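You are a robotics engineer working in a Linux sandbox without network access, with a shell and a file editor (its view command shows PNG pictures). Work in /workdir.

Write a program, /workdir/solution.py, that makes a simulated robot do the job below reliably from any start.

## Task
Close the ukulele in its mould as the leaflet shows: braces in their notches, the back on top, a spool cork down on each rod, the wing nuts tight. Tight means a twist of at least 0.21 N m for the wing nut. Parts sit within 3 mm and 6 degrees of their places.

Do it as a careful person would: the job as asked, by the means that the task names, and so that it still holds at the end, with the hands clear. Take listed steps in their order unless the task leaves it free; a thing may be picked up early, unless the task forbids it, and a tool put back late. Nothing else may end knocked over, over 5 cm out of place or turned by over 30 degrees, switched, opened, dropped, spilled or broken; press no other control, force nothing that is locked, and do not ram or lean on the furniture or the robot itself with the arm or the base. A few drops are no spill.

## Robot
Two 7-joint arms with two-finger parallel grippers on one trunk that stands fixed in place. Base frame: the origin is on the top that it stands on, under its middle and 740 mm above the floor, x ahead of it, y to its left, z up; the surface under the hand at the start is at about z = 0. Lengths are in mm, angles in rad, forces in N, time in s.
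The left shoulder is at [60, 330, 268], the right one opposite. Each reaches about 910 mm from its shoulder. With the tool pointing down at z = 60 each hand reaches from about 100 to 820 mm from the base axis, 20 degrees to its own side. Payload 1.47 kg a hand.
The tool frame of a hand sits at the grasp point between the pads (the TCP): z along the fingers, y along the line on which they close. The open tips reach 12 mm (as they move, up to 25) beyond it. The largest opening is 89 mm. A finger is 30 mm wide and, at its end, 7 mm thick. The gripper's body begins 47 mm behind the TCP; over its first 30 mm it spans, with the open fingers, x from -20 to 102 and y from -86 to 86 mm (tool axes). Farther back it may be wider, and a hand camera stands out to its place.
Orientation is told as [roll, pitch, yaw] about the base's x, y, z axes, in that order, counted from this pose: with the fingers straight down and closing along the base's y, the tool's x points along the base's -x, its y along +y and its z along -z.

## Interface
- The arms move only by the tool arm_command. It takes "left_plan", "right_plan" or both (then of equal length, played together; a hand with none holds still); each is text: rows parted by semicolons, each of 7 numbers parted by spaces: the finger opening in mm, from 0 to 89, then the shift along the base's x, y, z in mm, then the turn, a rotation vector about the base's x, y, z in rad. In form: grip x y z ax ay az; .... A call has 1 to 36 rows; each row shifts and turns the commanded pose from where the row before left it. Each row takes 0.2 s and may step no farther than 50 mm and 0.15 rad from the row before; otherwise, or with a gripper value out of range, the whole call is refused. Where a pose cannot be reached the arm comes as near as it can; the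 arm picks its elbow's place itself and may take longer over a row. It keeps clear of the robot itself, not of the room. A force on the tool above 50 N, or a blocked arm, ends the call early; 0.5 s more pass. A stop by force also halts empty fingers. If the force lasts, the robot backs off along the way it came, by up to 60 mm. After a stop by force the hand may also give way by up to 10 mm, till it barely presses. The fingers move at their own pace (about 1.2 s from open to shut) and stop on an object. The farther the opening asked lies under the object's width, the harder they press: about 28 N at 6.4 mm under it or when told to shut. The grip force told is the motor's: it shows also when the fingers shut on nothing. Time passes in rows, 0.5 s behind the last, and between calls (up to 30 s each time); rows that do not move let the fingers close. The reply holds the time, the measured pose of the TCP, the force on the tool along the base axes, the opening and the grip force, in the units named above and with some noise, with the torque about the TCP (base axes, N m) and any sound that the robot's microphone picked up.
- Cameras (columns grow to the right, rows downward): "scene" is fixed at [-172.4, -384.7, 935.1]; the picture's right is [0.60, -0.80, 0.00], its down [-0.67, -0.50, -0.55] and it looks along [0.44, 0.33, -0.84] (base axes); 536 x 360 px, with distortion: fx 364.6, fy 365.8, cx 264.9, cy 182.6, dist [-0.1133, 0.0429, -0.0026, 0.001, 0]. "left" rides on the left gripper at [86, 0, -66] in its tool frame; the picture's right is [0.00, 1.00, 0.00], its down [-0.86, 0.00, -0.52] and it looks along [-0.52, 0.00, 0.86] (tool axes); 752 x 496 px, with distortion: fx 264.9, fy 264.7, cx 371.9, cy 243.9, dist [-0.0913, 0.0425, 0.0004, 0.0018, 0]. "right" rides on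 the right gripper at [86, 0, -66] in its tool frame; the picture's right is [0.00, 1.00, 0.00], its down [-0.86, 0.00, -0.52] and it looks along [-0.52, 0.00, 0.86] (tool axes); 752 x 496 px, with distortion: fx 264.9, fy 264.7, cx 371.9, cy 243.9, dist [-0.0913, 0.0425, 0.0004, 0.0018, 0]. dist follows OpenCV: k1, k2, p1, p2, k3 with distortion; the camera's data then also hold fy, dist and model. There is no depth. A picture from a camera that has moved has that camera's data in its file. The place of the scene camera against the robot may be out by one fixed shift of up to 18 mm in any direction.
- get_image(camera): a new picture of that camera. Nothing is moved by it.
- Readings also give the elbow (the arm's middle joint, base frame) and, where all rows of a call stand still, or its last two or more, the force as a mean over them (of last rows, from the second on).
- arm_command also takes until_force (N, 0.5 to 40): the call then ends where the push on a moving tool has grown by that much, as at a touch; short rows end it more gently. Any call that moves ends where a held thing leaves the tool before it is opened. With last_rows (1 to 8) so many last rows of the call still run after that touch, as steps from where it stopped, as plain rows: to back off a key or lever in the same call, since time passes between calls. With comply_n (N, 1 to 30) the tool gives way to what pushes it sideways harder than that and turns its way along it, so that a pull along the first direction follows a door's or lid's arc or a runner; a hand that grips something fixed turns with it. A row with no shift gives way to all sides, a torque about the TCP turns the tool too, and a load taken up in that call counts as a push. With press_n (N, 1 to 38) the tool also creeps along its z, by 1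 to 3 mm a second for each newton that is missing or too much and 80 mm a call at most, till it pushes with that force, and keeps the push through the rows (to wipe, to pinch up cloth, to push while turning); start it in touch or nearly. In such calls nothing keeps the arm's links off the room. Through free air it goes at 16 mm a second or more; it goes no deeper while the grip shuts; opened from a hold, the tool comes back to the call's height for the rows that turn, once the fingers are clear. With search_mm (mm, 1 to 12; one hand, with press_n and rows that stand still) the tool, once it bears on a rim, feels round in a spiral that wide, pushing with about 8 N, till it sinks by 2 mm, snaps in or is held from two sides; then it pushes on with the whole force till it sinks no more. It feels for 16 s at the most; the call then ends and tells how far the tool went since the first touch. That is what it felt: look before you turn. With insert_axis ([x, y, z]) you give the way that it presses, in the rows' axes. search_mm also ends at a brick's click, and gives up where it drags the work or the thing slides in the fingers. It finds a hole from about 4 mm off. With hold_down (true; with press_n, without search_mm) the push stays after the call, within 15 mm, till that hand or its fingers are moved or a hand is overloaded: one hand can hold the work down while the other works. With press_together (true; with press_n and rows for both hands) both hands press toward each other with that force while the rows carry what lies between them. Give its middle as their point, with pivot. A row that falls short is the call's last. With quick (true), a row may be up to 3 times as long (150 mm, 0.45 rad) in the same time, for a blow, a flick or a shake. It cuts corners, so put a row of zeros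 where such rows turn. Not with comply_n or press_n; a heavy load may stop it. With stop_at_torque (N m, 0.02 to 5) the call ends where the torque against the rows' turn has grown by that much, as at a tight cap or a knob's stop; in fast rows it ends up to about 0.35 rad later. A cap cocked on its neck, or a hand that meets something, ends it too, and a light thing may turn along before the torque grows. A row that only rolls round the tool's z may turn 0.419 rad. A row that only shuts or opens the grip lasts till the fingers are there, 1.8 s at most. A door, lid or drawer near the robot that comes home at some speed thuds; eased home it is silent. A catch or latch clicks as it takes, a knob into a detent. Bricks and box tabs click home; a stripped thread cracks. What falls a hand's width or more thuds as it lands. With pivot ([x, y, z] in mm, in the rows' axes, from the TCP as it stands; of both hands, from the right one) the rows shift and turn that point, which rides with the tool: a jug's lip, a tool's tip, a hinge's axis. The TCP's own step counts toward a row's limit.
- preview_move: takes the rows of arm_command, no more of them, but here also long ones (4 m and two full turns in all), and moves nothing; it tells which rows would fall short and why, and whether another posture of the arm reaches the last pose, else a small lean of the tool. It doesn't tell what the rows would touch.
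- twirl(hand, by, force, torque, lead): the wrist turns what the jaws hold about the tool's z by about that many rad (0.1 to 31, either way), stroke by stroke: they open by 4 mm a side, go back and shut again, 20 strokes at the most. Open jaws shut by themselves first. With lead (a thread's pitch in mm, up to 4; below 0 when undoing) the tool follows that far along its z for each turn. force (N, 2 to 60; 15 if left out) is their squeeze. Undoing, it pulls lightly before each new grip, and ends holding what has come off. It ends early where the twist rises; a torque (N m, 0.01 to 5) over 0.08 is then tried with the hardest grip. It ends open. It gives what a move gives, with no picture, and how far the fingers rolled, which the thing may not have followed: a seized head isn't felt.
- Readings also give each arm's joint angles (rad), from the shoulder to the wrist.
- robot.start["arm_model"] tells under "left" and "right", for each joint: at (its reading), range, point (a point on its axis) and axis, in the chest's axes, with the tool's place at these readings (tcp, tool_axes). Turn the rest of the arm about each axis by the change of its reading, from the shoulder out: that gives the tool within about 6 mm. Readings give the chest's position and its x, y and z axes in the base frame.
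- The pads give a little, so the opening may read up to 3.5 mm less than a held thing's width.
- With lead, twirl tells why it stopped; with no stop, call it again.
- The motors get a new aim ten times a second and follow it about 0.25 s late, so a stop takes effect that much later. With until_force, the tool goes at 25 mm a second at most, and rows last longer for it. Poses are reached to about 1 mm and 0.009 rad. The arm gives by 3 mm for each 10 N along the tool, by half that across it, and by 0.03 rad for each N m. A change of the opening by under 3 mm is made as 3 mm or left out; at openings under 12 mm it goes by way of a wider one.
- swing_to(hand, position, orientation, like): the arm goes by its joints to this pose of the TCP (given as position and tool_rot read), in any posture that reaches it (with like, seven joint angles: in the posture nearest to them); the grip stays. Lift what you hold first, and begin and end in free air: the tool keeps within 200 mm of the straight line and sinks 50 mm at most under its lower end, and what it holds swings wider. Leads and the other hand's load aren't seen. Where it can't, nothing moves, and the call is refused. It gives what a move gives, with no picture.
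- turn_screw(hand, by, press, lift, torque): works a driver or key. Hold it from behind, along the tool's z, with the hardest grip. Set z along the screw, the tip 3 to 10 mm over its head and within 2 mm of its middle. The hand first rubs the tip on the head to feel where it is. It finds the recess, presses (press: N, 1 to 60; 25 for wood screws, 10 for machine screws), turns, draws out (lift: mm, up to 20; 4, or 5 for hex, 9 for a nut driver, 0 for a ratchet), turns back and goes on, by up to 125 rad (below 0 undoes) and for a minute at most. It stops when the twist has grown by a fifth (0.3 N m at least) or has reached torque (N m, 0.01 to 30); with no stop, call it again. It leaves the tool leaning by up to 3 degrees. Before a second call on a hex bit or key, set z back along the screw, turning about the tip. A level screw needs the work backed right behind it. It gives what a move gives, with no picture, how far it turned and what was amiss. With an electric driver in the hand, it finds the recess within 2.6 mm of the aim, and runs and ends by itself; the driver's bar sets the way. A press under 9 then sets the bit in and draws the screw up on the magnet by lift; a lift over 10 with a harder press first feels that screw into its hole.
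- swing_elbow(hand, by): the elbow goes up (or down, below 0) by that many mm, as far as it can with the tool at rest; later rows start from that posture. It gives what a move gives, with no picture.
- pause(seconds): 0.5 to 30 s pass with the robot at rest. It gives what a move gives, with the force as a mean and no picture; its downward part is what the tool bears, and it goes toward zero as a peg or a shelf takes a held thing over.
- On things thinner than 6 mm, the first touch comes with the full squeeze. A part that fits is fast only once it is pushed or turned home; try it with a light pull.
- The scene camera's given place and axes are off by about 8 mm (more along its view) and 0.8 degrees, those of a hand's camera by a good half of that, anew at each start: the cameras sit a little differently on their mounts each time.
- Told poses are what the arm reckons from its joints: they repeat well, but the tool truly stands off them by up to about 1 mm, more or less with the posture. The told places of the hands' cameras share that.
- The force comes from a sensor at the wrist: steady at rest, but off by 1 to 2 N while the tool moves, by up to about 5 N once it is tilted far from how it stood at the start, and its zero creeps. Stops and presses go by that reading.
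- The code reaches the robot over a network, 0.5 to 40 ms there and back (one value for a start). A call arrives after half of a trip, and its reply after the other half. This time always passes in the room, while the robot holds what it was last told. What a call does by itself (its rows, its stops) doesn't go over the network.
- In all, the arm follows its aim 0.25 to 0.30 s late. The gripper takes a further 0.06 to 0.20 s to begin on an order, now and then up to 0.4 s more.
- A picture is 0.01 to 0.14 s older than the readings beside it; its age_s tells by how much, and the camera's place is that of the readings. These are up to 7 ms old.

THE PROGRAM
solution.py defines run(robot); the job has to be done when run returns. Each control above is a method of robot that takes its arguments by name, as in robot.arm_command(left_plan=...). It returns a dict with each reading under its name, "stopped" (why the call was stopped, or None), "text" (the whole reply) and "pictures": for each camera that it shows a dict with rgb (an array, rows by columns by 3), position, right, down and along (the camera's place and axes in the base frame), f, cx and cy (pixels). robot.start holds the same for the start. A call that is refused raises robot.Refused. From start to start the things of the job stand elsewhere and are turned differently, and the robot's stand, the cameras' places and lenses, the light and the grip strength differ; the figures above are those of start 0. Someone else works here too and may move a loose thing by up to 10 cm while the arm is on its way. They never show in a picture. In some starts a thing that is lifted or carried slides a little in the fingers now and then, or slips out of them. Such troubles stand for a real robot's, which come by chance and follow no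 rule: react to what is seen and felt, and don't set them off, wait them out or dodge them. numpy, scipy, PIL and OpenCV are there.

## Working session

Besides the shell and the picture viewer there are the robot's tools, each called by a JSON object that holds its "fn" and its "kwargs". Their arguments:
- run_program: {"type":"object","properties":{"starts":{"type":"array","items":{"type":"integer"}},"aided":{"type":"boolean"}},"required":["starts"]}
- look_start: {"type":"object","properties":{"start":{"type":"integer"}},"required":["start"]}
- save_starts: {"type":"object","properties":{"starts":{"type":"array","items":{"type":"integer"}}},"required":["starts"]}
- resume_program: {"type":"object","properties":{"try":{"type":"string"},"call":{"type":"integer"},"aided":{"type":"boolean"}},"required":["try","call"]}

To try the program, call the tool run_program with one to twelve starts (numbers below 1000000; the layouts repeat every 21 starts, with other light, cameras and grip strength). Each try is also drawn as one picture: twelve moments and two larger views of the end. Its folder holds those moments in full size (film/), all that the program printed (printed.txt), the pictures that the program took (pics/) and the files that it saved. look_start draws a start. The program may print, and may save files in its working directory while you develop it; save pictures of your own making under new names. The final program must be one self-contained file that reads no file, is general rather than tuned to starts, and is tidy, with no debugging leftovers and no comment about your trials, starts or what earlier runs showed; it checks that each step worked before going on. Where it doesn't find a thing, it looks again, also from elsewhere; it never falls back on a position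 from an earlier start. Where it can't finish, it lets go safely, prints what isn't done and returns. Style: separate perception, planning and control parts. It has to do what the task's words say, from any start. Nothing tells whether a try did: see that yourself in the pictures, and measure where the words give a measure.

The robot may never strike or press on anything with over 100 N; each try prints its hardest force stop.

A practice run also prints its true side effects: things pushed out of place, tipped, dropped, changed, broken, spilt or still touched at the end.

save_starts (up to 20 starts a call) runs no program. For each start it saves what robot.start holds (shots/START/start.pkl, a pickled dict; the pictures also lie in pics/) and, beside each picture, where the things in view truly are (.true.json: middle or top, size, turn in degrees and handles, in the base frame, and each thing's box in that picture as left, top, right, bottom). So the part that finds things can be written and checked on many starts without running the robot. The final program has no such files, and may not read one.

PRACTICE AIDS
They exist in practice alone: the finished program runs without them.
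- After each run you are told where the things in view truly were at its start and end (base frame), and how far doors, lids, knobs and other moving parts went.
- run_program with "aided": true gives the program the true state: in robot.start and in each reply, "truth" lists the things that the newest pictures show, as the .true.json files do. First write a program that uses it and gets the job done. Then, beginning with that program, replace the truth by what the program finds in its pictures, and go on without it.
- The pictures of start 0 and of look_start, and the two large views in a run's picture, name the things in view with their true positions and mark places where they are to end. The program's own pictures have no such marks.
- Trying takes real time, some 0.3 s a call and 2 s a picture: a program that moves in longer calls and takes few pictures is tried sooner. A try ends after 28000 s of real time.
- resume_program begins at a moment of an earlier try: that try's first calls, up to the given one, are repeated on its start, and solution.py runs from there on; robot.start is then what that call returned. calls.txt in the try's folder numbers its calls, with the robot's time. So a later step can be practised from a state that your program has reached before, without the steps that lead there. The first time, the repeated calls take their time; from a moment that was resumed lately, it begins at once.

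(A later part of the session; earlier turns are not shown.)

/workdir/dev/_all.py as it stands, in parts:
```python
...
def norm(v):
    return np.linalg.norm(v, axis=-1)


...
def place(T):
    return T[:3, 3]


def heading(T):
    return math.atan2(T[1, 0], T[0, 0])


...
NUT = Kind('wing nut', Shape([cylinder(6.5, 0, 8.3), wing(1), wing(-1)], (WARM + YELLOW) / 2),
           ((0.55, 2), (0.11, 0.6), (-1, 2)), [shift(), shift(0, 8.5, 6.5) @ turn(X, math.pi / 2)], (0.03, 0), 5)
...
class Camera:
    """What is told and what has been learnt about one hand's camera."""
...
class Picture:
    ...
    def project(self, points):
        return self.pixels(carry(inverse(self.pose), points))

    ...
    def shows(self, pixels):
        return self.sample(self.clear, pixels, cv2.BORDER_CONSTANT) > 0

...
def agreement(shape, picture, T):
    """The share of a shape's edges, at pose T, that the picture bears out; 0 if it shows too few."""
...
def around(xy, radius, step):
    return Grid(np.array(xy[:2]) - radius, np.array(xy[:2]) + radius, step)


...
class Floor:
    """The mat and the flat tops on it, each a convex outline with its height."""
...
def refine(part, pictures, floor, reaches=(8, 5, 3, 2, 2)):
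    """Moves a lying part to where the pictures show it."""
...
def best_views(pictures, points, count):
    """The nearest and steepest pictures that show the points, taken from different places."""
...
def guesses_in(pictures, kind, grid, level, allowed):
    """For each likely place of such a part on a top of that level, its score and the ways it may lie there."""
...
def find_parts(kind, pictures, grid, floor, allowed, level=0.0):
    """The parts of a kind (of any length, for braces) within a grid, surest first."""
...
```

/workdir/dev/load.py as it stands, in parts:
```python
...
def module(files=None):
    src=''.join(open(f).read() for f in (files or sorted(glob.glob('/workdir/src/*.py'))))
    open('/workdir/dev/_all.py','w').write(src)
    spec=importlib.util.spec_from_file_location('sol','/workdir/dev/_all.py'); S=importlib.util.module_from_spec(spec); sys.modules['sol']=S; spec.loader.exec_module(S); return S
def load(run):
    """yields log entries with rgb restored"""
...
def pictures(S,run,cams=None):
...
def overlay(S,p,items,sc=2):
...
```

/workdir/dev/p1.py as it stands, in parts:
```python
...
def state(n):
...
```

{"fn": "run_program", "kwargs": {"starts": [22,23,24,25,26,27,28,29,30,31,32,33], "aided": true}}

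```text
start 22: the program ran to its end; ended at 110 s after 59 calls; force stops 0; side effects: none; picture: runs/012_start22/film.png
truly, at the start (base frame, mm): middle brace middle [110.0, 109.0, 7.0], turned 23.0 degrees; short brace middle [163.0, 69.0, 7.0], turned 1.0 degrees; long brace middle [240.0, 24.0, 9.0], turned 179.0 degrees; ukulele back middle [405.0, 278.0, 13.0], turned 171.0 degrees; clamp spool middle [49.0, -186.0, 9.0], turned 135.0 degrees; clamp spool middle [206.0, -261.0, 9.0], turned -95.0 degrees; clamp spool middle [541.0, -328.0, 9.0], turned -19.0 degrees; clamp spool middle [365.0, -160.0, 9.0], turned 11.0 degrees; wing nut middle [298.0, -254.0, 7.0], turned -57.0 degrees; wing nut middle [443.0, -133.0, 7.0], turned 117.0 degrees; wing nut middle [403.0, -229.0, 7.0], turned -162.0 degrees; wing nut middle [285.0, -138.0, 7.0], turned 132.0 degrees; wing nut middle [458.0, -208.0, 7.0], turned -123.0 degrees; rectifier valve middle [418.0, -339.0, 57.0], turned -90.0 degrees; power valve middle [333.0, -339.0, 49.0], turned -90.0 degrees; small valve middle [418.0, -393.0, 43.0], turned -90.0 degrees
truly, at the end (base frame, mm): middle brace middle [110.0, 109.0, 7.0], turned 23.0 degrees; short brace middle [163.0, 69.0, 7.0], turned 1.0 degrees; long brace middle [240.0, 24.0, 9.0], turned 179.0 degrees; ukulele back middle [405.0, 278.0, 13.0], turned 171.0 degrees; clamp spool middle [206.0, -261.0, 9.0], turned -95.0 degrees; clamp spool middle [541.0, -328.0, 9.0], turned -19.0 degrees; clamp spool middle [127.0, -244.0, 9.0], turned -2.0 degrees; clamp spool middle [365.0, -160.0, 9.0], turned 11.0 degrees; wing nut middle [298.0, -254.0, 7.0], turned -57.0 degrees; wing nut middle [443.0, -133.0, 7.0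], turned 117.0 degrees; wing nut middle [403.0, -229.0, 7.0], turned -162.0 degrees; wing nut middle [285.0, -138.0, 7.0], turned 132.0 degrees; wing nut middle [458.0, -208.0, 7.0], turned -123.0 degrees; brace rest middle [216.0, 63.0, 4.0], turned -86.0 degrees; ukulele leaflet middle [601.0, -64.0, 133.0], turned -88.0 degrees; power valve middle [248.0, -339.0, 49.0], turned -90.0 degrees
15 110 0.76
real s 199 cpu 21

start 23: the program ran to its end; ended at 120 s after 63 calls; force stops 0; side effects: none; picture: runs/012_start23/film.png
truly, at the start (base frame, mm): middle brace middle [188.0, -74.0, 11.0], turned -33.0 degrees; short brace middle [176.0, 96.0, 11.0], turned 105.0 degrees; long brace middle [114.0, -179.0, 7.0], turned -174.0 degrees; ukulele back middle [360.0, 287.0, 13.0], turned -173.0 degrees; clamp spool middle [334.0, -184.0, 9.0], turned -26.0 degrees; clamp spool middle [409.0, -138.0, 9.0], turned 44.0 degrees; clamp spool middle [427.0, -234.0, 9.0], turned 164.0 degrees; clamp spool middle [643.0, -312.0, 9.0], turned 168.0 degrees; clamp spool middle [504.0, -235.0, 9.0], turned 106.0 degrees; wing nut middle [571.0, -325.0, 7.0], turned -25.0 degrees; wing nut middle [485.0, -38.0, 7.0], turned 118.0 degrees; wing nut middle [264.0, -194.0, 7.0], turned 142.0 degrees; wing nut middle [322.0, -127.0, 7.0], turned -23.0 degrees; wing nut middle [354.0, -254.0, 7.0], turned 71.0 degrees; ukulele leaflet middle [617.0, 40.0, 133.0], turned -90.0 degrees; brace rest middle [176.0, 43.0, 4.0], turned -89.0 degrees
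truly, at the end (base frame, mm): middle brace middle [188.0, -74.0, 11.0], turned -33.0 degrees; short brace middle [176.0, 96.0, 11.0], turned 105.0 degrees; long brace middle [114.0, -179.0, 7.0], turned -174.0 degrees; ukulele back middle [360.0, 287.0, 13.0], turned -173.0 degrees; clamp spool middle [334.0, -184.0, 9.0], turned -26.0 degrees; clamp spool middle [409.0, -138.0, 9.0], turned 44.0 degrees; clamp spool middle [427.0, -234.0, 9.0], turned 164.0 degrees; clamp spool middle [643.0, -312.0, 9.0], turned 168.0 degrees; clamp spool middle [504.0, -235.0, 9.0], turned 106.0 degrees; wing nut middle [571.0, -325.0, 7.0], turned -25.0 degrees; wing nut middle [485.0, -38.0, 7.0], turned 118.0 degrees; wing nut middle [264.0, -194.0, 7.0], turned 142.0 degrees; wing nut middle [322.0, -127.0, 7.0], turned -23.0 degrees; wing nut middle [354.0, -254.0, 7.0], turned 71.0 degrees; brace rest middle [176.0, 43.0, 4.0], turned -89.0 degrees; ukulele leaflet middle [617.0, 40.0, 133.0], turned -90.0 degrees
14 120 0.78
real s 192 cpu 22

start 24: the program ran to its end; ended at 110 s after 59 calls; force stops 0; side effects: none; picture: runs/012_start24/film.png
truly, at the start (base frame, mm): middle brace middle [109.0, 124.0, 7.0], turned 125.0 degrees; short brace middle [151.0, 206.0, 9.0], turned -104.0 degrees; long brace middle [115.0, -115.0, 9.0], turned 99.0 degrees; ukulele back middle [360.0, 320.0, 13.0], turned 176.0 degrees; clamp spool middle [529.0, -336.0, 9.0], turned -87.0 degrees; clamp spool middle [288.0, -193.0, 9.0], turned -7.0 degrees; clamp spool middle [424.0, -142.0, 9.0], turned -178.0 degrees; clamp spool middle [187.0, -260.0, 9.0], turned -52.0 degrees; clamp spool middle [605.0, -262.0, 9.0], turned -107.0 degrees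; wing nut middle [476.0, -161.0, 7.0], turned -110.0 degrees; wing nut middle [271.0, -128.0, 7.0], turned 158.0 degrees; wing nut middle [347.0, -229.0, 7.0], turned -103.0 degrees; wing nut middle [507.0, -210.0, 7.0], turned -166.0 degrees; wing nut middle [459.0, -271.0, 7.0], turned -69.0 degrees; rectifier valve middle [418.0, -339.0, 57.0], turned -90.0 degrees; power valve middle [333.0, -339.0, 49.0], turned -90.0 degrees
truly, at the end (base frame, mm): middle brace middle [109.0, 124.0, 7.0], turned 125.0 degrees; short brace middle [151.0, 206.0, 9.0], turned -104.0 degrees; long brace middle [115.0, -115.0, 9.0], turned 99.0 degrees; ukulele back middle [360.0, 320.0, 13.0], turned 176.0 degrees; clamp spool middle [529.0, -336.0, 9.0], turned -87.0 degrees; clamp spool middle [288.0, -193.0, 9.0], turned -7.0 degrees; clamp spool middle [424.0, -142.0, 9.0], turned -178.0 degrees; clamp spool middle [187.0, -260.0, 9.0], turned -52.0 degrees; clamp spool middle [605.0, -262.0, 9.0], turned -107.0 degrees; wing nut middle [476.0, -161.0, 7.0], turned -110.0 degrees; wing nut middle [271.0, -128.0, 7.0], turned 158.0 degrees; wing nut middle [347.0, -229.0, 7.0], turned -103.0 degrees; wing nut middle [507.0, -210.0, 7.0], turned -166.0 degrees; wing nut middle [459.0, -271.0, 7.0], turned -69.0 degrees; brace rest middle [195.0, 64.0, 4.0], turned -90.0 degrees; ukulele leaflet middle [617.0, 40.0, 133.0], turned -90.0 degrees
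15 110 0.77
real s 200 cpu 21

start 25: the program ran to its end; ended at 102 s after 56 calls; force stops 0; side effects: none; picture: runs/012_start25/film.png
truly, at the start (base frame, mm): middle brace middle [78.0, 85.0, 7.0], turned 161.0 degrees; short brace middle [311.0, -119.0, 7.0], turned -20.0 degrees; long brace middle [198.0, 25.0, 11.0], turned 0.0 degrees; ukulele back middle [352.0, 425.0, 13.0], turned -179.0 degrees; clamp spool middle [371.0, -67.0, 9.0], turned 26.0 degrees; clamp spool middle [145.0, 233.0, 9.0], turned 105.0 degrees; clamp spool middle [584.0, -138.0, 9.0], turned -149.0 degrees; clamp spool middle [449.0, -51.0, 9.0], turned -160.0 degrees; clamp spool middle [390.0, -161.0, 9.0], turned 101.0 degrees; wing nut middle [195.0, -149.0, 7.0], turned -42.0 degrees; wing nut middle [275.0, -33.0, 7.0], turned 123.0 degrees; wing nut middle [118.0, -237.0, 7.0], turned -60.0 degrees; wing nut middle [447.0, -136.0, 7.0], turned 99.0 degrees; wing nut middle [506.0, -112.0, 7.0], turned 153.0 degrees; rectifier valve middle [418.0, -239.0, 57.0], turned -90.0 degrees; power valve middle [333.0, -239.0, 49.0], turned -90.0 degrees
truly, at the end (base frame, mm): middle brace middle [78.0, 85.0, 7.0], turned 161.0 degrees; short brace middle [311.0, -119.0, 7.0], turned -20.0 degrees; long brace middle [198.0, 25.0, 11.0], turned 0.0 degrees; ukulele back middle [352.0, 425.0, 13.0], turned -179.0 degrees; clamp spool middle [371.0, -67.0, 9.0], turned 26.0 degrees; clamp spool middle [145.0, 233.0, 9.0], turned 105.0 degrees; clamp spool middle [584.0, -138.0, 9.0], turned -149.0 degrees; clamp spool middle [449.0, -51.0, 9.0], turned -160.0 degrees; clamp spool middle [390.0, -161.0, 9.0], turned 101.0 degrees; wing nut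 middle [195.0, -149.0, 7.0], turned -42.0 degrees; wing nut middle [275.0, -33.0, 7.0], turned 123.0 degrees; wing nut middle [118.0, -237.0, 7.0], turned -60.0 degrees; wing nut middle [447.0, -136.0, 7.0], turned 99.0 degrees; wing nut middle [506.0, -112.0, 7.0], turned 153.0 degrees; brace rest middle [198.0, 148.0, 4.0], turned -90.0 degrees; ukulele leaflet middle [617.0, 140.0, 133.0], turned -90.0 degrees
15 102 0.73
real s 179 cpu 21

start 26: the program ran to its end; ended at 116 s after 64 calls; force stops 0; side effects: none; picture: runs/012_start26/film.png
truly, at the start (base frame, mm): middle brace middle [309.0, 162.0, 7.0], turned 85.0 degrees; short brace middle [201.0, 652.0, 7.0], turned -5.0 degrees; long brace middle [118.0, 531.0, 7.0], turned 165.0 degrees; ukulele back middle [378.0, 608.0, 13.0], turned 180.0 degrees; clamp spool middle [515.0, 82.0, 9.0], turned 98.0 degrees; clamp spool middle [45.0, 177.0, 9.0], turned -151.0 degrees; clamp spool middle [485.0, 155.0, 9.0], turned -93.0 degrees; clamp spool middle [398.0, 30.0, 9.0], turned 35.0 degrees; clamp spool middle [582.0, -44.0, 9.0], turned 144.0 degrees; wing nut middle [219.0, 63.0, 7.0], turned 27.0 degrees; wing nut middle [433.0, 112.0, 7.0], turned 52.0 degrees; wing nut middle [488.0, 255.0, 7.0], turned 36.0 degrees; rectifier valve middle [418.0, -39.0, 57.0], turned -90.0 degrees; power valve middle [333.0, -39.0, 49.0], turned -90.0 degrees; power valve middle [248.0, -39.0, 49.0], turned -90.0 degrees; small valve middle [418.0, -93.0, 43.0], turned -90.0 degrees
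truly, at the end (base frame, mm): middle brace middle [309.0, 162.0, 7.0], turned 85.0 degrees; short brace middle [201.0, 652.0, 7.0], turned -5.0 degrees; long brace middle [118.0, 531.0, 7.0], turned 165.0 degrees; ukulele back middle [378.0, 608.0, 13.0], turned 180.0 degrees; clamp spool middle [515.0, 82.0, 9.0], turned 98.0 degrees; clamp spool middle [45.0, 177.0, 9.0], turned -151.0 degrees; clamp spool middle [485.0, 155.0, 9.0], turned -93.0 degrees; clamp spool middle [398.0, 30.0, 9.0], turned 35.0 degrees; clamp spool middle [582.0, -44.0, 9.0], turned 144.0 degrees; wing nut middle [219.0, 63.0, 7.0], turned 27.0 degrees; wing nut middle [81.0, 99.0, 7.0], turned -128.0 degrees; wing nut middle [433.0, 112.0, 7.0], turned 52.0 degrees; wing nut middle [123.0, 46.0, 7.0], turned 123.0 degrees; wing nut middle [488.0, 255.0, 7.0], turned 36.0 degrees; brace rest middle [198.0, 348.0, 4.0], turned -90.0 degrees; ukulele leaflet middle [617.0, 340.0, 133.0], turned -90.0 degrees
15 116 0.7
real s 189 cpu 22

start 27: the program ran to its end; ended at 114 s after 59 calls; force stops 0; side effects: none; picture: runs/012_start27/film.png
truly, at the start (base frame, mm): middle brace middle [260.0, -182.0, 7.0], turned 154.0 degrees; short brace middle [194.0, 328.0, 7.0], turned 11.0 degrees; long brace middle [196.0, 55.0, 11.0], turned -38.0 degrees; ukulele back middle [375.0, 310.0, 13.0], turned -179.0 degrees; clamp spool middle [408.0, -244.0, 9.0], turned -60.0 degrees; clamp spool middle [417.0, -166.0, 9.0], turned 73.0 degrees; clamp spool middle [556.0, -313.0, 9.0], turned -19.0 degrees; wing nut middle [548.0, -236.0, 7.0], turned 80.0 degrees; wing nut middle [169.0, -326.0, 7.0], turned -98.0 degrees; wing nut middle [491.0, 122.0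, 7.0], turned -154.0 degrees; wing nut middle [242.0, -270.0, 7.0], turned 45.0 degrees; wing nut middle [199.0, -198.0, 7.0], turned -86.0 degrees; power valve middle [333.0, -339.0, 49.0], turned -90.0 degrees; rectifier valve middle [418.0, -339.0, 57.0], turned -90.0 degrees; power valve middle [248.0, -339.0, 49.0], turned -90.0 degrees; small valve middle [333.0, -393.0, 43.0], turned -90.0 degrees
truly, at the end (base frame, mm): middle brace middle [260.0, -182.0, 7.0], turned 154.0 degrees; short brace middle [194.0, 328.0, 7.0], turned 11.0 degrees; long brace middle [196.0, 55.0, 11.0], turned -38.0 degrees; ukulele back middle [375.0, 310.0, 13.0], turned -179.0 degrees; clamp spool middle [83.0, 22.0, 9.0], turned 89.0 degrees; clamp spool middle [83.0, -206.0, 9.0], turned -112.0 degrees; clamp spool middle [408.0, -244.0, 9.0], turned -60.0 degrees; clamp spool middle [417.0, -166.0, 9.0], turned 73.0 degrees; clamp spool middle [556.0, -313.0, 9.0], turned -19.0 degrees; wing nut middle [548.0, -236.0, 7.0], turned 80.0 degrees; wing nut middle [169.0, -326.0, 7.0], turned -98.0 degrees; wing nut middle [491.0, 122.0, 7.0], turned -154.0 degrees; wing nut middle [242.0, -270.0, 7.0], turned 45.0 degrees; wing nut middle [199.0, -198.0, 7.0], turned -86.0 degrees; brace rest middle [198.0, 48.0, 4.0], turned -90.0 degrees; ukulele leaflet middle [617.0, 40.0, 133.0], turned -90.0 degrees
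15 114 0.8
real s 188 cpu 22

start 28: the program ran to its end; ended at 104 s after 57 calls; force stops 0; side effects: none; picture: runs/012_start28/film.png
truly, at the start (base frame, mm): middle brace middle [200.0, 161.0, 11.0], turned -48.0 degrees; short brace middle [426.0, 213.0, 7.0], turned -88.0 degrees; long brace middle [176.0, -257.0, 7.0], turned -6.0 degrees; ukulele back middle [373.0, 316.0, 13.0], turned -179.0 degrees; clamp spool middle [118.0, -219.0, 9.0], turned -148.0 degrees; clamp spool middle [515.0, -331.0, 9.0], turned 22.0 degrees; clamp spool middle [402.0, -134.0, 9.0], turned 101.0 degrees; clamp spool middle [424.0, -250.0, 9.0], turned 13.0 degrees; clamp spool middle [267.0, -245.0, 9.0], turned 118.0 degrees; wing nut middle [481.0, -184.0, 7.0], turned 25.0 degrees; wing nut middle [102.0, -6.0, 7.0], turned -109.0 degrees; wing nut middle [490.0, 60.0, 7.0], turned -164.0 degrees; wing nut middle [338.0, -185.0, 7.0], turned -145.0 degrees; wing nut middle [567.0, -269.0, 7.0], turned -61.0 degrees; rectifier valve middle [418.0, -339.0, 57.0], turned -90.0 degrees; power valve middle [333.0, -339.0, 49.0], turned -90.0 degrees
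truly, at the end (base frame, mm): middle brace middle [200.0, 161.0, 11.0], turned -48.0 degrees; short brace middle [426.0, 213.0, 7.0], turned -88.0 degrees; long brace middle [176.0, -257.0, 7.0], turned -6.0 degrees; ukulele back middle [373.0, 316.0, 13.0], turned -179.0 degrees; clamp spool middle [118.0, -219.0, 9.0], turned -148.0 degrees; clamp spool middle [515.0, -331.0, 9.0], turned 22.0 degrees; clamp spool middle [402.0, -134.0, 9.0], turned 101.0 degrees; clamp spool middle [424.0, -250.0, 9.0], turned 13.0 degrees; clamp spool middle [267.0, -245.0, 9.0], turned 118.0 degrees; wing nut middle [481.0, -184.0, 7.0], turned 25.0 degrees; wing nut middle [102.0, -6.0, 7.0], turned -109.0 degrees; wing nut middle [490.0, 60.0, 7.0], turned -164.0 degrees; wing nut middle [338.0, -185.0, 7.0], turned -145.0 degrees; brace rest middle [213.0, 75.0, 4.0], turned -88.0 degrees; ukulele leaflet middle [619.0, 24.0, 133.0], turned -89.0 degrees; power valve middle [248.0, -339.0, 49.0], turned -90.0 degrees
15 104 0.71
real s 186 cpu 21

start 29: the program ran to its end; ended at 119 s after 63 calls; force stops 0; side effects: none; picture: runs/012_start29/film.png
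truly, at the start (base frame, mm): middle brace middle [225.0, -109.0, 9.0], turned 23.0 degrees; short brace middle [413.0, 250.0, 7.0], turned -90.0 degrees; long brace middle [81.0, -126.0, 7.0], turned 4.0 degrees; ukulele back middle [442.0, 358.0, 13.0], turned 177.0 degrees; clamp spool middle [99.0, -9.0, 9.0], turned -156.0 degrees; clamp spool middle [348.0, -207.0, 9.0], turned -178.0 degrees; clamp spool middle [337.0, -134.0, 9.0], turned -72.0 degrees; clamp spool middle [658.0, -307.0, 9.0], turned 28.0 degrees; wing nut middle [273.0, -248.0, 7.0], turned 2.0 degrees; wing nut middle [644.0, -216.0, 7.0], turned -59.0 degrees; wing nut middle [400.0, -262.0, 7.0], turned 98.0 degrees; wing nut middle [484.0, -145.0, 7.0], turned -10.0 degrees; rectifier valve middle [418.0, -339.0, 57.0], turned -90.0 degrees; power valve middle [333.0, -339.0, 49.0], turned -90.0 degrees; small valve middle [418.0, -393.0, 43.0], turned -90.0 degrees; small valve middle [333.0, -393.0, 43.0], turned -90.0 degrees
truly, at the end (base frame, mm): middle brace middle [225.0, -109.0, 9.0], turned 23.0 degrees; short brace middle [413.0, 250.0, 7.0], turned -90.0 degrees; long brace middle [81.0, -126.0, 7.0], turned 4.0 degrees; ukulele back middle [442.0, 358.0, 13.0], turned 177.0 degrees; clamp spool middle [178.0, -309.0, 9.0], turned -106.0 degrees; clamp spool middle [99.0, -9.0, 9.0], turned -156.0 degrees; clamp spool middle [348.0, -207.0, 9.0], turned -178.0 degrees; clamp spool middle [337.0, -134.0, 9.0], turned -72.0 degrees; clamp spool middle [658.0, -307.0, 9.0], turned 28.0 degrees; wing nut middle [273.0, -248.0, 7.0], turned 2.0 degrees; wing nut middle [88.0, 83.0, 7.0], turned 125.0 degrees; wing nut middle [644.0, -216.0, 7.0], turned -59.0 degrees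; wing nut middle [400.0, -262.0, 7.0], turned 98.0 degrees; wing nut middle [484.0, -145.0, 7.0], turned -10.0 degrees; brace rest middle [195.0, 27.0, 4.0], turned -91.0 degrees; ukulele leaflet middle [616.0, 38.0, 133.0], turned -90.0 degrees
15 119 0.64
real s 190 cpu 21

start 30: the program did not end by itself; ended at 109 s after 58 calls; force stops 0; side effects: none; picture: runs/012_start30/film.png
truly, at the start (base frame, mm): middle brace middle [126.0, 130.0, 7.0], turned 16.0 degrees; short brace middle [66.0, 154.0, 7.0], turned 12.0 degrees; long brace middle [53.0, -199.0, 7.0], turned 160.0 degrees; ukulele back middle [355.0, 332.0, 13.0], turned 179.0 degrees; clamp spool middle [88.0, -58.0, 9.0], turned 133.0 degrees; clamp spool middle [508.0, -331.0, 9.0], turned 119.0 degrees; clamp spool middle [366.0, -246.0, 9.0], turned 1.0 degrees; clamp spool middle [658.0, -232.0, 9.0], turned 156.0 degrees; clamp spool middle [549.0, -217.0, 9.0], turned -175.0 degrees; wing nut middle [221.0, -275.0, 7.0], turned -109.0 degrees; wing nut middle [226.0, -211.0, 7.0], turned -177.0 degrees; wing nut middle [267.0, -128.0, 7.0], turned 42.0 degrees; wing nut middle [132.0, -162.0, 7.0], turned 97.0 degrees; wing nut middle [467.0, -172.0, 7.0], turned -19.0 degrees; power valve middle [333.0, -339.0, 49.0], turned -90.0 degrees; rectifier valve middle [418.0, -339.0, 57.0], turned -90.0 degrees
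truly, at the end (base frame, mm): middle brace middle [126.0, 130.0, 7.0], turned 16.0 degrees; short brace middle [66.0, 154.0, 7.0], turned 12.0 degrees; long brace middle [53.0, -199.0, 7.0], turned 160.0 degrees; ukulele back middle [355.0, 332.0, 13.0], turned 179.0 degrees; clamp spool middle [88.0, -58.0, 9.0], turned 133.0 degrees; clamp spool middle [508.0, -331.0, 9.0], turned 119.0 degrees; clamp spool middle [366.0, -246.0, 9.0], turned 1.0 degrees; clamp spool middle [658.0, -232.0, 9.0], turned 156.0 degrees; clamp spool middle [549.0, -217.0, 9.0], turned -175.0 degrees; wing nut middle [221.0, -275.0, 7.0], turned -109.0 degrees; wing nut middle [226.0, -211.0, 7.0], turned -177.0 degrees; wing nut middle [267.0, -128.0, 7.0], turned 42.0 degrees; wing nut middle [132.0, -162.0, 7.0], turned 97.0 degrees; wing nut middle [467.0, -172.0, 7.0], turned -19.0 degrees; brace rest middle [198.0, 48.0, 4.0], turned -90.0 degrees; ukulele leaflet middle [611.0, 70.0, 133.0], turned -90.0 degrees

start 31: the program ran to its end; ended at 107 s after 57 calls; force stops 0; side effects: none; picture: runs/012_start31/film.png
truly, at the start (base frame, mm): middle brace middle [103.0, 186.0, 7.0], turned 138.0 degrees; short brace middle [182.0, 395.0, 7.0], turned -26.0 degrees; long brace middle [121.0, 53.0, 7.0], turned -154.0 degrees; ukulele back middle [375.0, 421.0, 13.0], turned 175.0 degrees; clamp spool middle [54.0, -159.0, 9.0], turned -42.0 degrees; clamp spool middle [65.0, -88.0, 9.0], turned 59.0 degrees; clamp spool middle [341.0, -115.0, 9.0], turned 157.0 degrees; clamp spool middle [427.0, -69.0, 9.0], turned -43.0 degrees; clamp spool middle [679.0, -132.0, 9.0], turned 132.0 degrees; wing nut middle [276.0, -108.0, 7.0], turned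 43.0 degrees; wing nut middle [271.0, -62.0, 7.0], turned 1.0 degrees; wing nut middle [167.0, -147.0, 7.0], turned 46.0 degrees; wing nut middle [420.0, -146.0, 7.0], turned 167.0 degrees; wing nut middle [339.0, -33.0, 7.0], turned 130.0 degrees; rectifier valve middle [418.0, -239.0, 57.0], turned -90.0 degrees; power valve middle [333.0, -239.0, 49.0], turned -90.0 degrees
truly, at the end (base frame, mm): middle brace middle [103.0, 186.0, 7.0], turned 138.0 degrees; short brace middle [182.0, 395.0, 7.0], turned -26.0 degrees; long brace middle [121.0, 53.0, 7.0], turned -154.0 degrees; ukulele back middle [375.0, 421.0, 13.0], turned 175.0 degrees; clamp spool middle [54.0, -159.0, 9.0], turned -42.0 degrees; clamp spool middle [65.0, -88.0, 9.0], turned 59.0 degrees; clamp spool middle [341.0, -115.0, 9.0], turned 157.0 degrees; clamp spool middle [427.0, -69.0, 9.0], turned -43.0 degrees; wing nut middle [276.0, -108.0, 7.0], turned 43.0 degrees; wing nut middle [271.0, -62.0, 7.0], turned 1.0 degrees; wing nut middle [167.0, -147.0, 7.0], turned 46.0 degrees; wing nut middle [420.0, -146.0, 7.0], turned 167.0 degrees; wing nut middle [339.0, -33.0, 7.0], turned 130.0 degrees; brace rest middle [198.0, 148.0, 4.0], turned -90.0 degrees; ukulele leaflet middle [617.0, 140.0, 133.0], turned -90.0 degrees; power valve middle [248.0, -239.0, 49.0], turned -90.0 degrees
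15 107 0.71
real s 165 cpu 19

start 32: the program ran to its end; ended at 110 s after 59 calls; force stops 0; side effects: none; picture: runs/012_start32/film.png
truly, at the start (base frame, mm): middle brace middle [175.0, 153.0, 11.0], turned 88.0 degrees; long brace middle [170.0, 11.0, 11.0], turned 0.0 degrees; ukulele back middle [365.0, 287.0, 13.0], turned 170.0 degrees; clamp spool middle [103.0, -226.0, 9.0], turned -43.0 degrees; clamp spool middle [229.0, -220.0, 9.0], turned 8.0 degrees; clamp spool middle [546.0, -224.0, 9.0], turned 9.0 degrees; clamp spool middle [294.0, -166.0, 9.0], turned 67.0 degrees; wing nut middle [570.0, -297.0, 7.0], turned 130.0 degrees; wing nut middle [442.0, -212.0, 7.0], turned 59.0 degrees; wing nut middle [399.0, -210.0, 7.0], turned -89.0 degrees; wing nut middle [189.0, -161.0, 7.0], turned -171.0 degrees; wing nut middle [354.0, -172.0, 7.0], turned 161.0 degrees; rectifier valve middle [418.0, -339.0, 57.0], turned -90.0 degrees; power valve middle [333.0, -339.0, 49.0], turned -90.0 degrees; power valve middle [248.0, -339.0, 49.0], turned -90.0 degrees; small valve middle [333.0, -393.0, 43.0], turned -90.0 degrees
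truly, at the end (base frame, mm): middle brace middle [175.0, 153.0, 11.0], turned 88.0 degrees; short brace middle [92.0, 164.0, 7.0], turned -6.0 degrees; long brace middle [170.0, 11.0, 11.0], turned 0.0 degrees; ukulele back middle [365.0, 287.0, 13.0], turned 170.0 degrees; clamp spool middle [103.0, -226.0, 9.0], turned -43.0 degrees; clamp spool middle [229.0, -220.0, 9.0], turned 8.0 degrees; clamp spool middle [92.0, -39.0, 9.0], turned -10.0 degrees; clamp spool middle [546.0, -224.0, 9.0], turned 9.0 degrees; clamp spool middle [294.0, -166.0, 9.0], turned 67.0 degrees; wing nut middle [442.0, -212.0, 7.0], turned 59.0 degrees; wing nut middle [399.0, -210.0, 7.0], turned -89.0 degrees; wing nut middle [189.0, -161.0, 7.0], turned -171.0 degrees; wing nut middle [354.0, -172.0, 7.0], turned 161.0 degrees; brace rest middle [171.0, 133.0, 4.0], turned -90.0 degrees; ukulele leaflet middle [618.0, 30.0, 133.0], turned -91.0 degrees; power valve middle [248.0, -339.0, 49.0], turned -90.0 degrees
15 110 0.75
real s 202 cpu 22

start 33: the program ran to its end; ended at 115 s after 66 calls; force stops 0; side effects: none; picture: runs/012_start33/film.png
truly, at the start (base frame, mm): middle brace middle [105.0, 534.0, 7.0], turned -179.0 degrees; short brace middle [263.0, 508.0, 7.0], turned -96.0 degrees; long brace middle [139.0, 190.0, 7.0], turned 17.0 degrees; ukulele back middle [364.0, 621.0, 13.0], turned -179.0 degrees; clamp spool middle [368.0, 135.0, 9.0], turned -25.0 degrees; clamp spool middle [428.0, 45.0, 9.0], turned 112.0 degrees; clamp spool middle [292.0, 122.0, 9.0], turned 58.0 degrees; clamp spool middle [603.0, 25.0, 9.0], turned 121.0 degrees; clamp spool middle [362.0, 53.0, 9.0], turned -150.0 degrees; wing nut middle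 [77.0, 60.0, 7.0], turned 19.0 degrees; wing nut middle [224.0, 38.0, 7.0], turned 87.0 degrees; wing nut middle [70.0, 110.0, 7.0], turned -37.0 degrees; wing nut middle [233.0, 356.0, 7.0], turned 77.0 degrees; wing nut middle [476.0, 134.0, 7.0], turned -58.0 degrees; rectifier valve middle [418.0, -39.0, 57.0], turned -90.0 degrees; small valve middle [418.0, -93.0, 43.0], turned -90.0 degrees
truly, at the end (base frame, mm): middle brace middle [105.0, 534.0, 7.0], turned -179.0 degrees; short brace middle [263.0, 508.0, 7.0], turned -96.0 degrees; long brace middle [139.0, 190.0, 7.0], turned 17.0 degrees; ukulele back middle [364.0, 621.0, 13.0], turned -179.0 degrees; clamp spool middle [368.0, 135.0, 9.0], turned -25.0 degrees; clamp spool middle [428.0, 45.0, 9.0], turned 112.0 degrees; clamp spool middle [292.0, 122.0, 9.0], turned 58.0 degrees; clamp spool middle [603.0, 25.0, 9.0], turned 121.0 degrees; clamp spool middle [362.0, 53.0, 9.0], turned -150.0 degrees; wing nut middle [77.0, 60.0, 7.0], turned 19.0 degrees; wing nut middle [224.0, 38.0, 7.0], turned 87.0 degrees; wing nut middle [70.0, 110.0, 7.0], turned -37.0 degrees; wing nut middle [233.0, 356.0, 7.0], turned 77.0 degrees; wing nut middle [476.0, 134.0, 7.0], turned -58.0 degrees; brace rest middle [198.0, 348.0, 4.0], turned -90.0 degrees; ukulele leaflet middle [618.0, 342.0, 133.0], turned -90.0 degrees
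15 115 0.81
real s 206 cpu 22
```

```bash
cd /workdir; ls runs/012_start30; cat runs/012_start30/printed.txt; tail -3 runs/012_start30/calls.txt | cut -c1-250; python3 - <<'EOF'
import pickle,numpy as np
s=pickle.load(open('runs/012_start23/state.pkl','rb'))
for p in s['parts']: print(p[0],p[1][:3,3].round(1),p[2],round(p[3],2))
EOF
```

```text
calls.txt
film
film.png
pics
printed.txt
solution.py
56 105.0 s swing_to
57 105.0 s get_image
58 108.6 s swing_to
brace rest [175.1  42.5  -1.9] 0 0.93
long brace [ 111.6 -179.8    6.5] 0 0.97
short brace [176.1  96.5  10.5] 0 0.87
middle brace [186.8 -74.9  10.3] 0 0.83
back [359.1 286.6  -0.8] 0 1.0
spool [ 642.3 -312.2    9.2] 0 0.92
spool [ 425.3 -234.6    9.7] 0 0.86
spool [ 502.9 -235.8    9.4] 0 0.85
spool [ 333.2 -183.3    9.5] 0 0.81
spool [ 408.7 -139.9    9.3] 0 0.8
wing nut [ 256.9 -201.4    6.3] 1 0.96
wing nut [ 572.9 -317.6    6.5] 1 0.95
wing nut [ 345.  -251.1    6.6] 1 0.9
wing nut [476.6 -40.3   6.4] 1 0.78
```

```bash
cat /sys/fs/cgroup/memory.events /sys/fs/cgroup/memory.max /sys/fs/cgroup/memory.peak 2>/dev/null; free -m; dmesg 2>/dev/null | tail -5; nproc
```

```text
               total        used        free      shared  buff/cache   available
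Mem:            3984         343        3483          13         378        3641
Swap:              0           0           0
2
```

```bash
cd /workdir; cat > dev/sv.py <<'EOF'
"""survey replay: replay(run) -> rig with state, pictures"""
import sys,time; sys.path.insert(0,'dev')
from load import *
S=module()
KINDS={k.name:k for k in S.BRACES+[S.BACK,S.SPOOL,S.NUT,S.BRACE_REST]}
def runof(n): return sorted(g for g in glob.glob(f'/workdir/runs/*_start{n}') if os.path.exists(g+'/state.pkl'))[-1].split('/')[-1]
def alltruth(run):
    T={}
    for name,kw,r,t in pickle.load(open(f'/workdir/runs/{run}/log.pkl','rb')):
        for x in r.get('truth') or []:
            if not any(k[0]==x['name'] and np.linalg.norm(np.subtract(k[1],x['centre']))<3 for k in T): T[(x['name'],tuple(x['centre']))]=x
    return list(T.values())
def prep(run):
    st=pickle.load(open(f'/workdir/runs/{run}/state.pkl','rb'))
    cams={h:S.Camera(*v[:3]) for h,v in st['hands'].items()}; cams,P=pictures(S,run,cams)
    return st,P
def crops(P,xyz,k=4,r=70,sc=4,items=()):
    Q=sorted((p for p in P if p.shows(p.project(np.array([xyz],float)))[0]),key=lambda p:np.linalg.norm(S.place(p.pose)-xyz))[:k]; out=[]
    for p in Q:
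        u,v=(p.project(np.array([xyz],float))[0]*sc).astype(int); im=overlay(S,p,items,sc); im=cv2.copyMakeBorder(im,r*sc,r*sc,r*sc,r*sc,cv2.BORDER_CONSTANT); out.append(im[v:v+2*r*sc,u:u+2*r*sc])
    while len(out)<k: out.append(np.zeros((2*r*sc,2*r*sc,3),np.uint8))
    return np.hstack(out)
EOF
cat > /tmp/t.py <<'EOF'
import sys; sys.path.insert(0,'dev')
from sv import *
import resource
print(resource.getrusage(0).ru_maxrss/1e3)
st,P=prep('012_start23'); print(len(P),resource.getrusage(0).ru_maxrss/1e3)
g=S.around((322,-127),80,2)
for sc,gs in S.guesses_in(P,S.NUT,g,0,lambda x:True): print(sc,S.place(gs[0].spot))
f=S.find_parts(S.NUT,P,g,S.Floor(),lambda x:True)
print([(S.place(p.pose),p.belief) for p in f])
cv2.imwrite('v/a.png',crops(P,np.array([322,-127,7.]),k=6,r=30,sc=4))
EOF
python3 /tmp/t.py
```

```text
97.436
26 291.532
1 [ 320. -127.    0.]
1 [ 266. -191.    0.]
[(array([ 256.97, -201.44,    6.34]), np.float64(0.956372155269888))]
```

View /workdir/v/a.png

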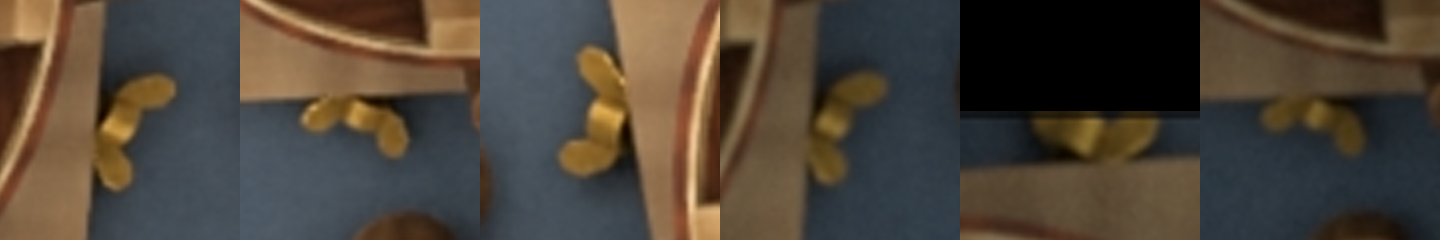

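```bash
cd /workdir; cat > /tmp/t.py <<'EOF'
import sys; sys.path.insert(0,'dev')
from sv import *
st,P=prep('012_start23')
g=S.around((322,-127),40,2); F=S.Floor()
for sc,gs in S.guesses_in(P,S.NUT,g,0,lambda x:True):
    views=S.best_views(P,gs[0].points,4); print([S.place(v.pose).round() for v in views])
    gs=sorted((S.refine(x,views[:2],F,(6,4,2)) for x in gs),key=lambda g:-g.belief)
    for x in gs[:4]: print(x.rest,S.place(x.pose),np.degrees(S.heading(x.pose)),x.belief,[round(S.agreement(S.NUT.shape,v,x.pose),2) for v in views])
    views = sorted(views, key=lambda view: -S.agreement(S.NUT.shape, view, gs[0].pose))[:3]
    for x in gs[:3]:
        S.refine(x,views,F,(4,3,2,2)); print(x.rest,S.place(x.pose),np.degrees(S.heading(x.pose)),x.belief)
    cv2.imwrite('v/a.png',crops(views,np.array([322,-127,7.]),k=3,r=30,sc=6,items=[(S.NUT.shape,gs[0].pose)]))
EOF
python3 /tmp/t.py
```

```text
[array([ 300., -126.,  449.]), array([ 412., -173.,  429.]), array([323.,  30., 299.]), array([414.,  37., 429.])]
0 [ 321.66 -121.32    0.07] -145.12989239789852 0.5493920346318589 [0.63, 0.53, 0.08, 0.18]
0 [ 321.66 -121.31    0.07] 34.88352555500655 0.5484927699197775 [0.63, 0.53, 0.08, 0.18]
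1 [ 333.88 -131.06    6.52] -83.34003450398617 0.5391941287109867 [0.56, 0.52, 0.38, 0.45]
1 [ 322.75 -118.46    6.53] -21.609128109697885 0.5236526717676913 [0.57, 0.48, 0.46, 0.63]
0 [ 322.11 -122.41    0.06] -153.05604360763382 0.438279803634929
0 [ 322.1  -122.41    0.06] 26.93622655402857 0.43798696835988427
1 [ 333.81 -132.03    6.58] -82.1650954533215 0.48703377612256005
```

View /workdir/v/a.png

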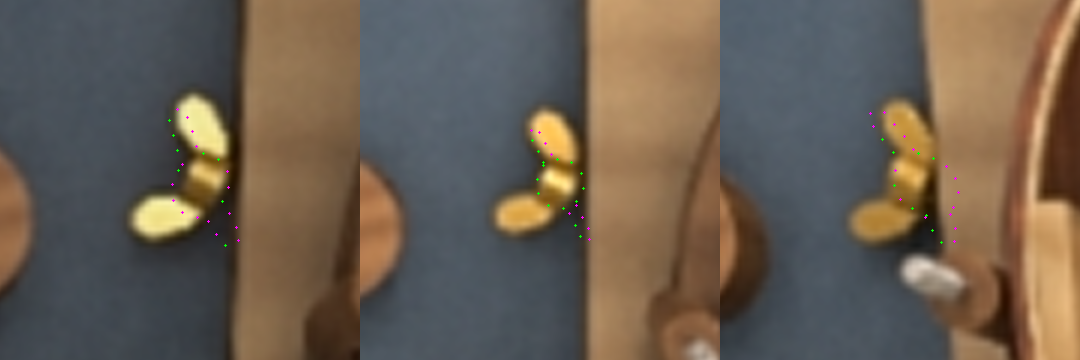

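```bash
cd /workdir; cat > /tmp/t.py <<'EOF'
import sys; sys.path.insert(0,'dev')
from sv import *
st,P=prep('012_start23')
print([t for t in alltruth('012_start23') if 'wing' in t['name']])
g=S.around((322,-127),40,2); F=S.Floor()
for sc,gs in S.guesses_in(P,S.NUT,g,0,lambda x:True):
    views=S.best_views(P,gs[0].points,4)
    gs=sorted((S.refine(x,views[:2],F,(6,4,2)) for x in gs),key=lambda g:-g.belief)
    x=gs[3]; a=crops(views,np.array([322,-127,7.]),k=4,r=22,sc=8,items=[(S.NUT.shape,x.pose)])
    S.refine(x,views,F,(4,3,2,2)); print(x.rest,S.place(x.pose),np.degrees(S.heading(x.pose)),x.belief)
    cv2.imwrite('v/a.png',np.vstack([a,crops(views,np.array([322,-127,7.]),k=4,r=22,sc=8,items=[(S.NUT.shape,x.pose)])]))
EOF
python3 /tmp/t.py
```

```text
[{'name': 'wing nut', 'centre': [571.0, -325.0, 7.0], 'size': [33.0, 14.0, 17.0], 'yaw': -25.0, 'tilt': 90, 'foot_top_z': [0.0, 14.0]}, {'name': 'wing nut', 'centre': [485.0, -38.0, 7.0], 'size': [33.0, 14.0, 17.0], 'yaw': 118.0, 'tilt': 90, 'foot_top_z': [0.0, 14.0]}, {'name': 'wing nut', 'centre': [264.0, -194.0, 7.0], 'size': [33.0, 14.0, 17.0], 'yaw': 142.0, 'tilt': 90, 'foot_top_z': [0.0, 14.0]}, {'name': 'wing nut', 'centre': [322.0, -127.0, 7.0], 'size': [33.0, 14.0, 17.0], 'yaw': -23.0, 'tilt': 90, 'foot_top_z': [0.0, 14.0]}, {'name': 'wing nut', 'centre': [354.0, -254.0, 7.0], 'size': [33.0, 14.0, 17.0], 'yaw': 71.0, 'tilt': 90, 'foot_top_z': [0.0, 14.0]}]
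1 [ 323.78 -119.63    6.47] -21.549073333397143 0.7097079352873136
```

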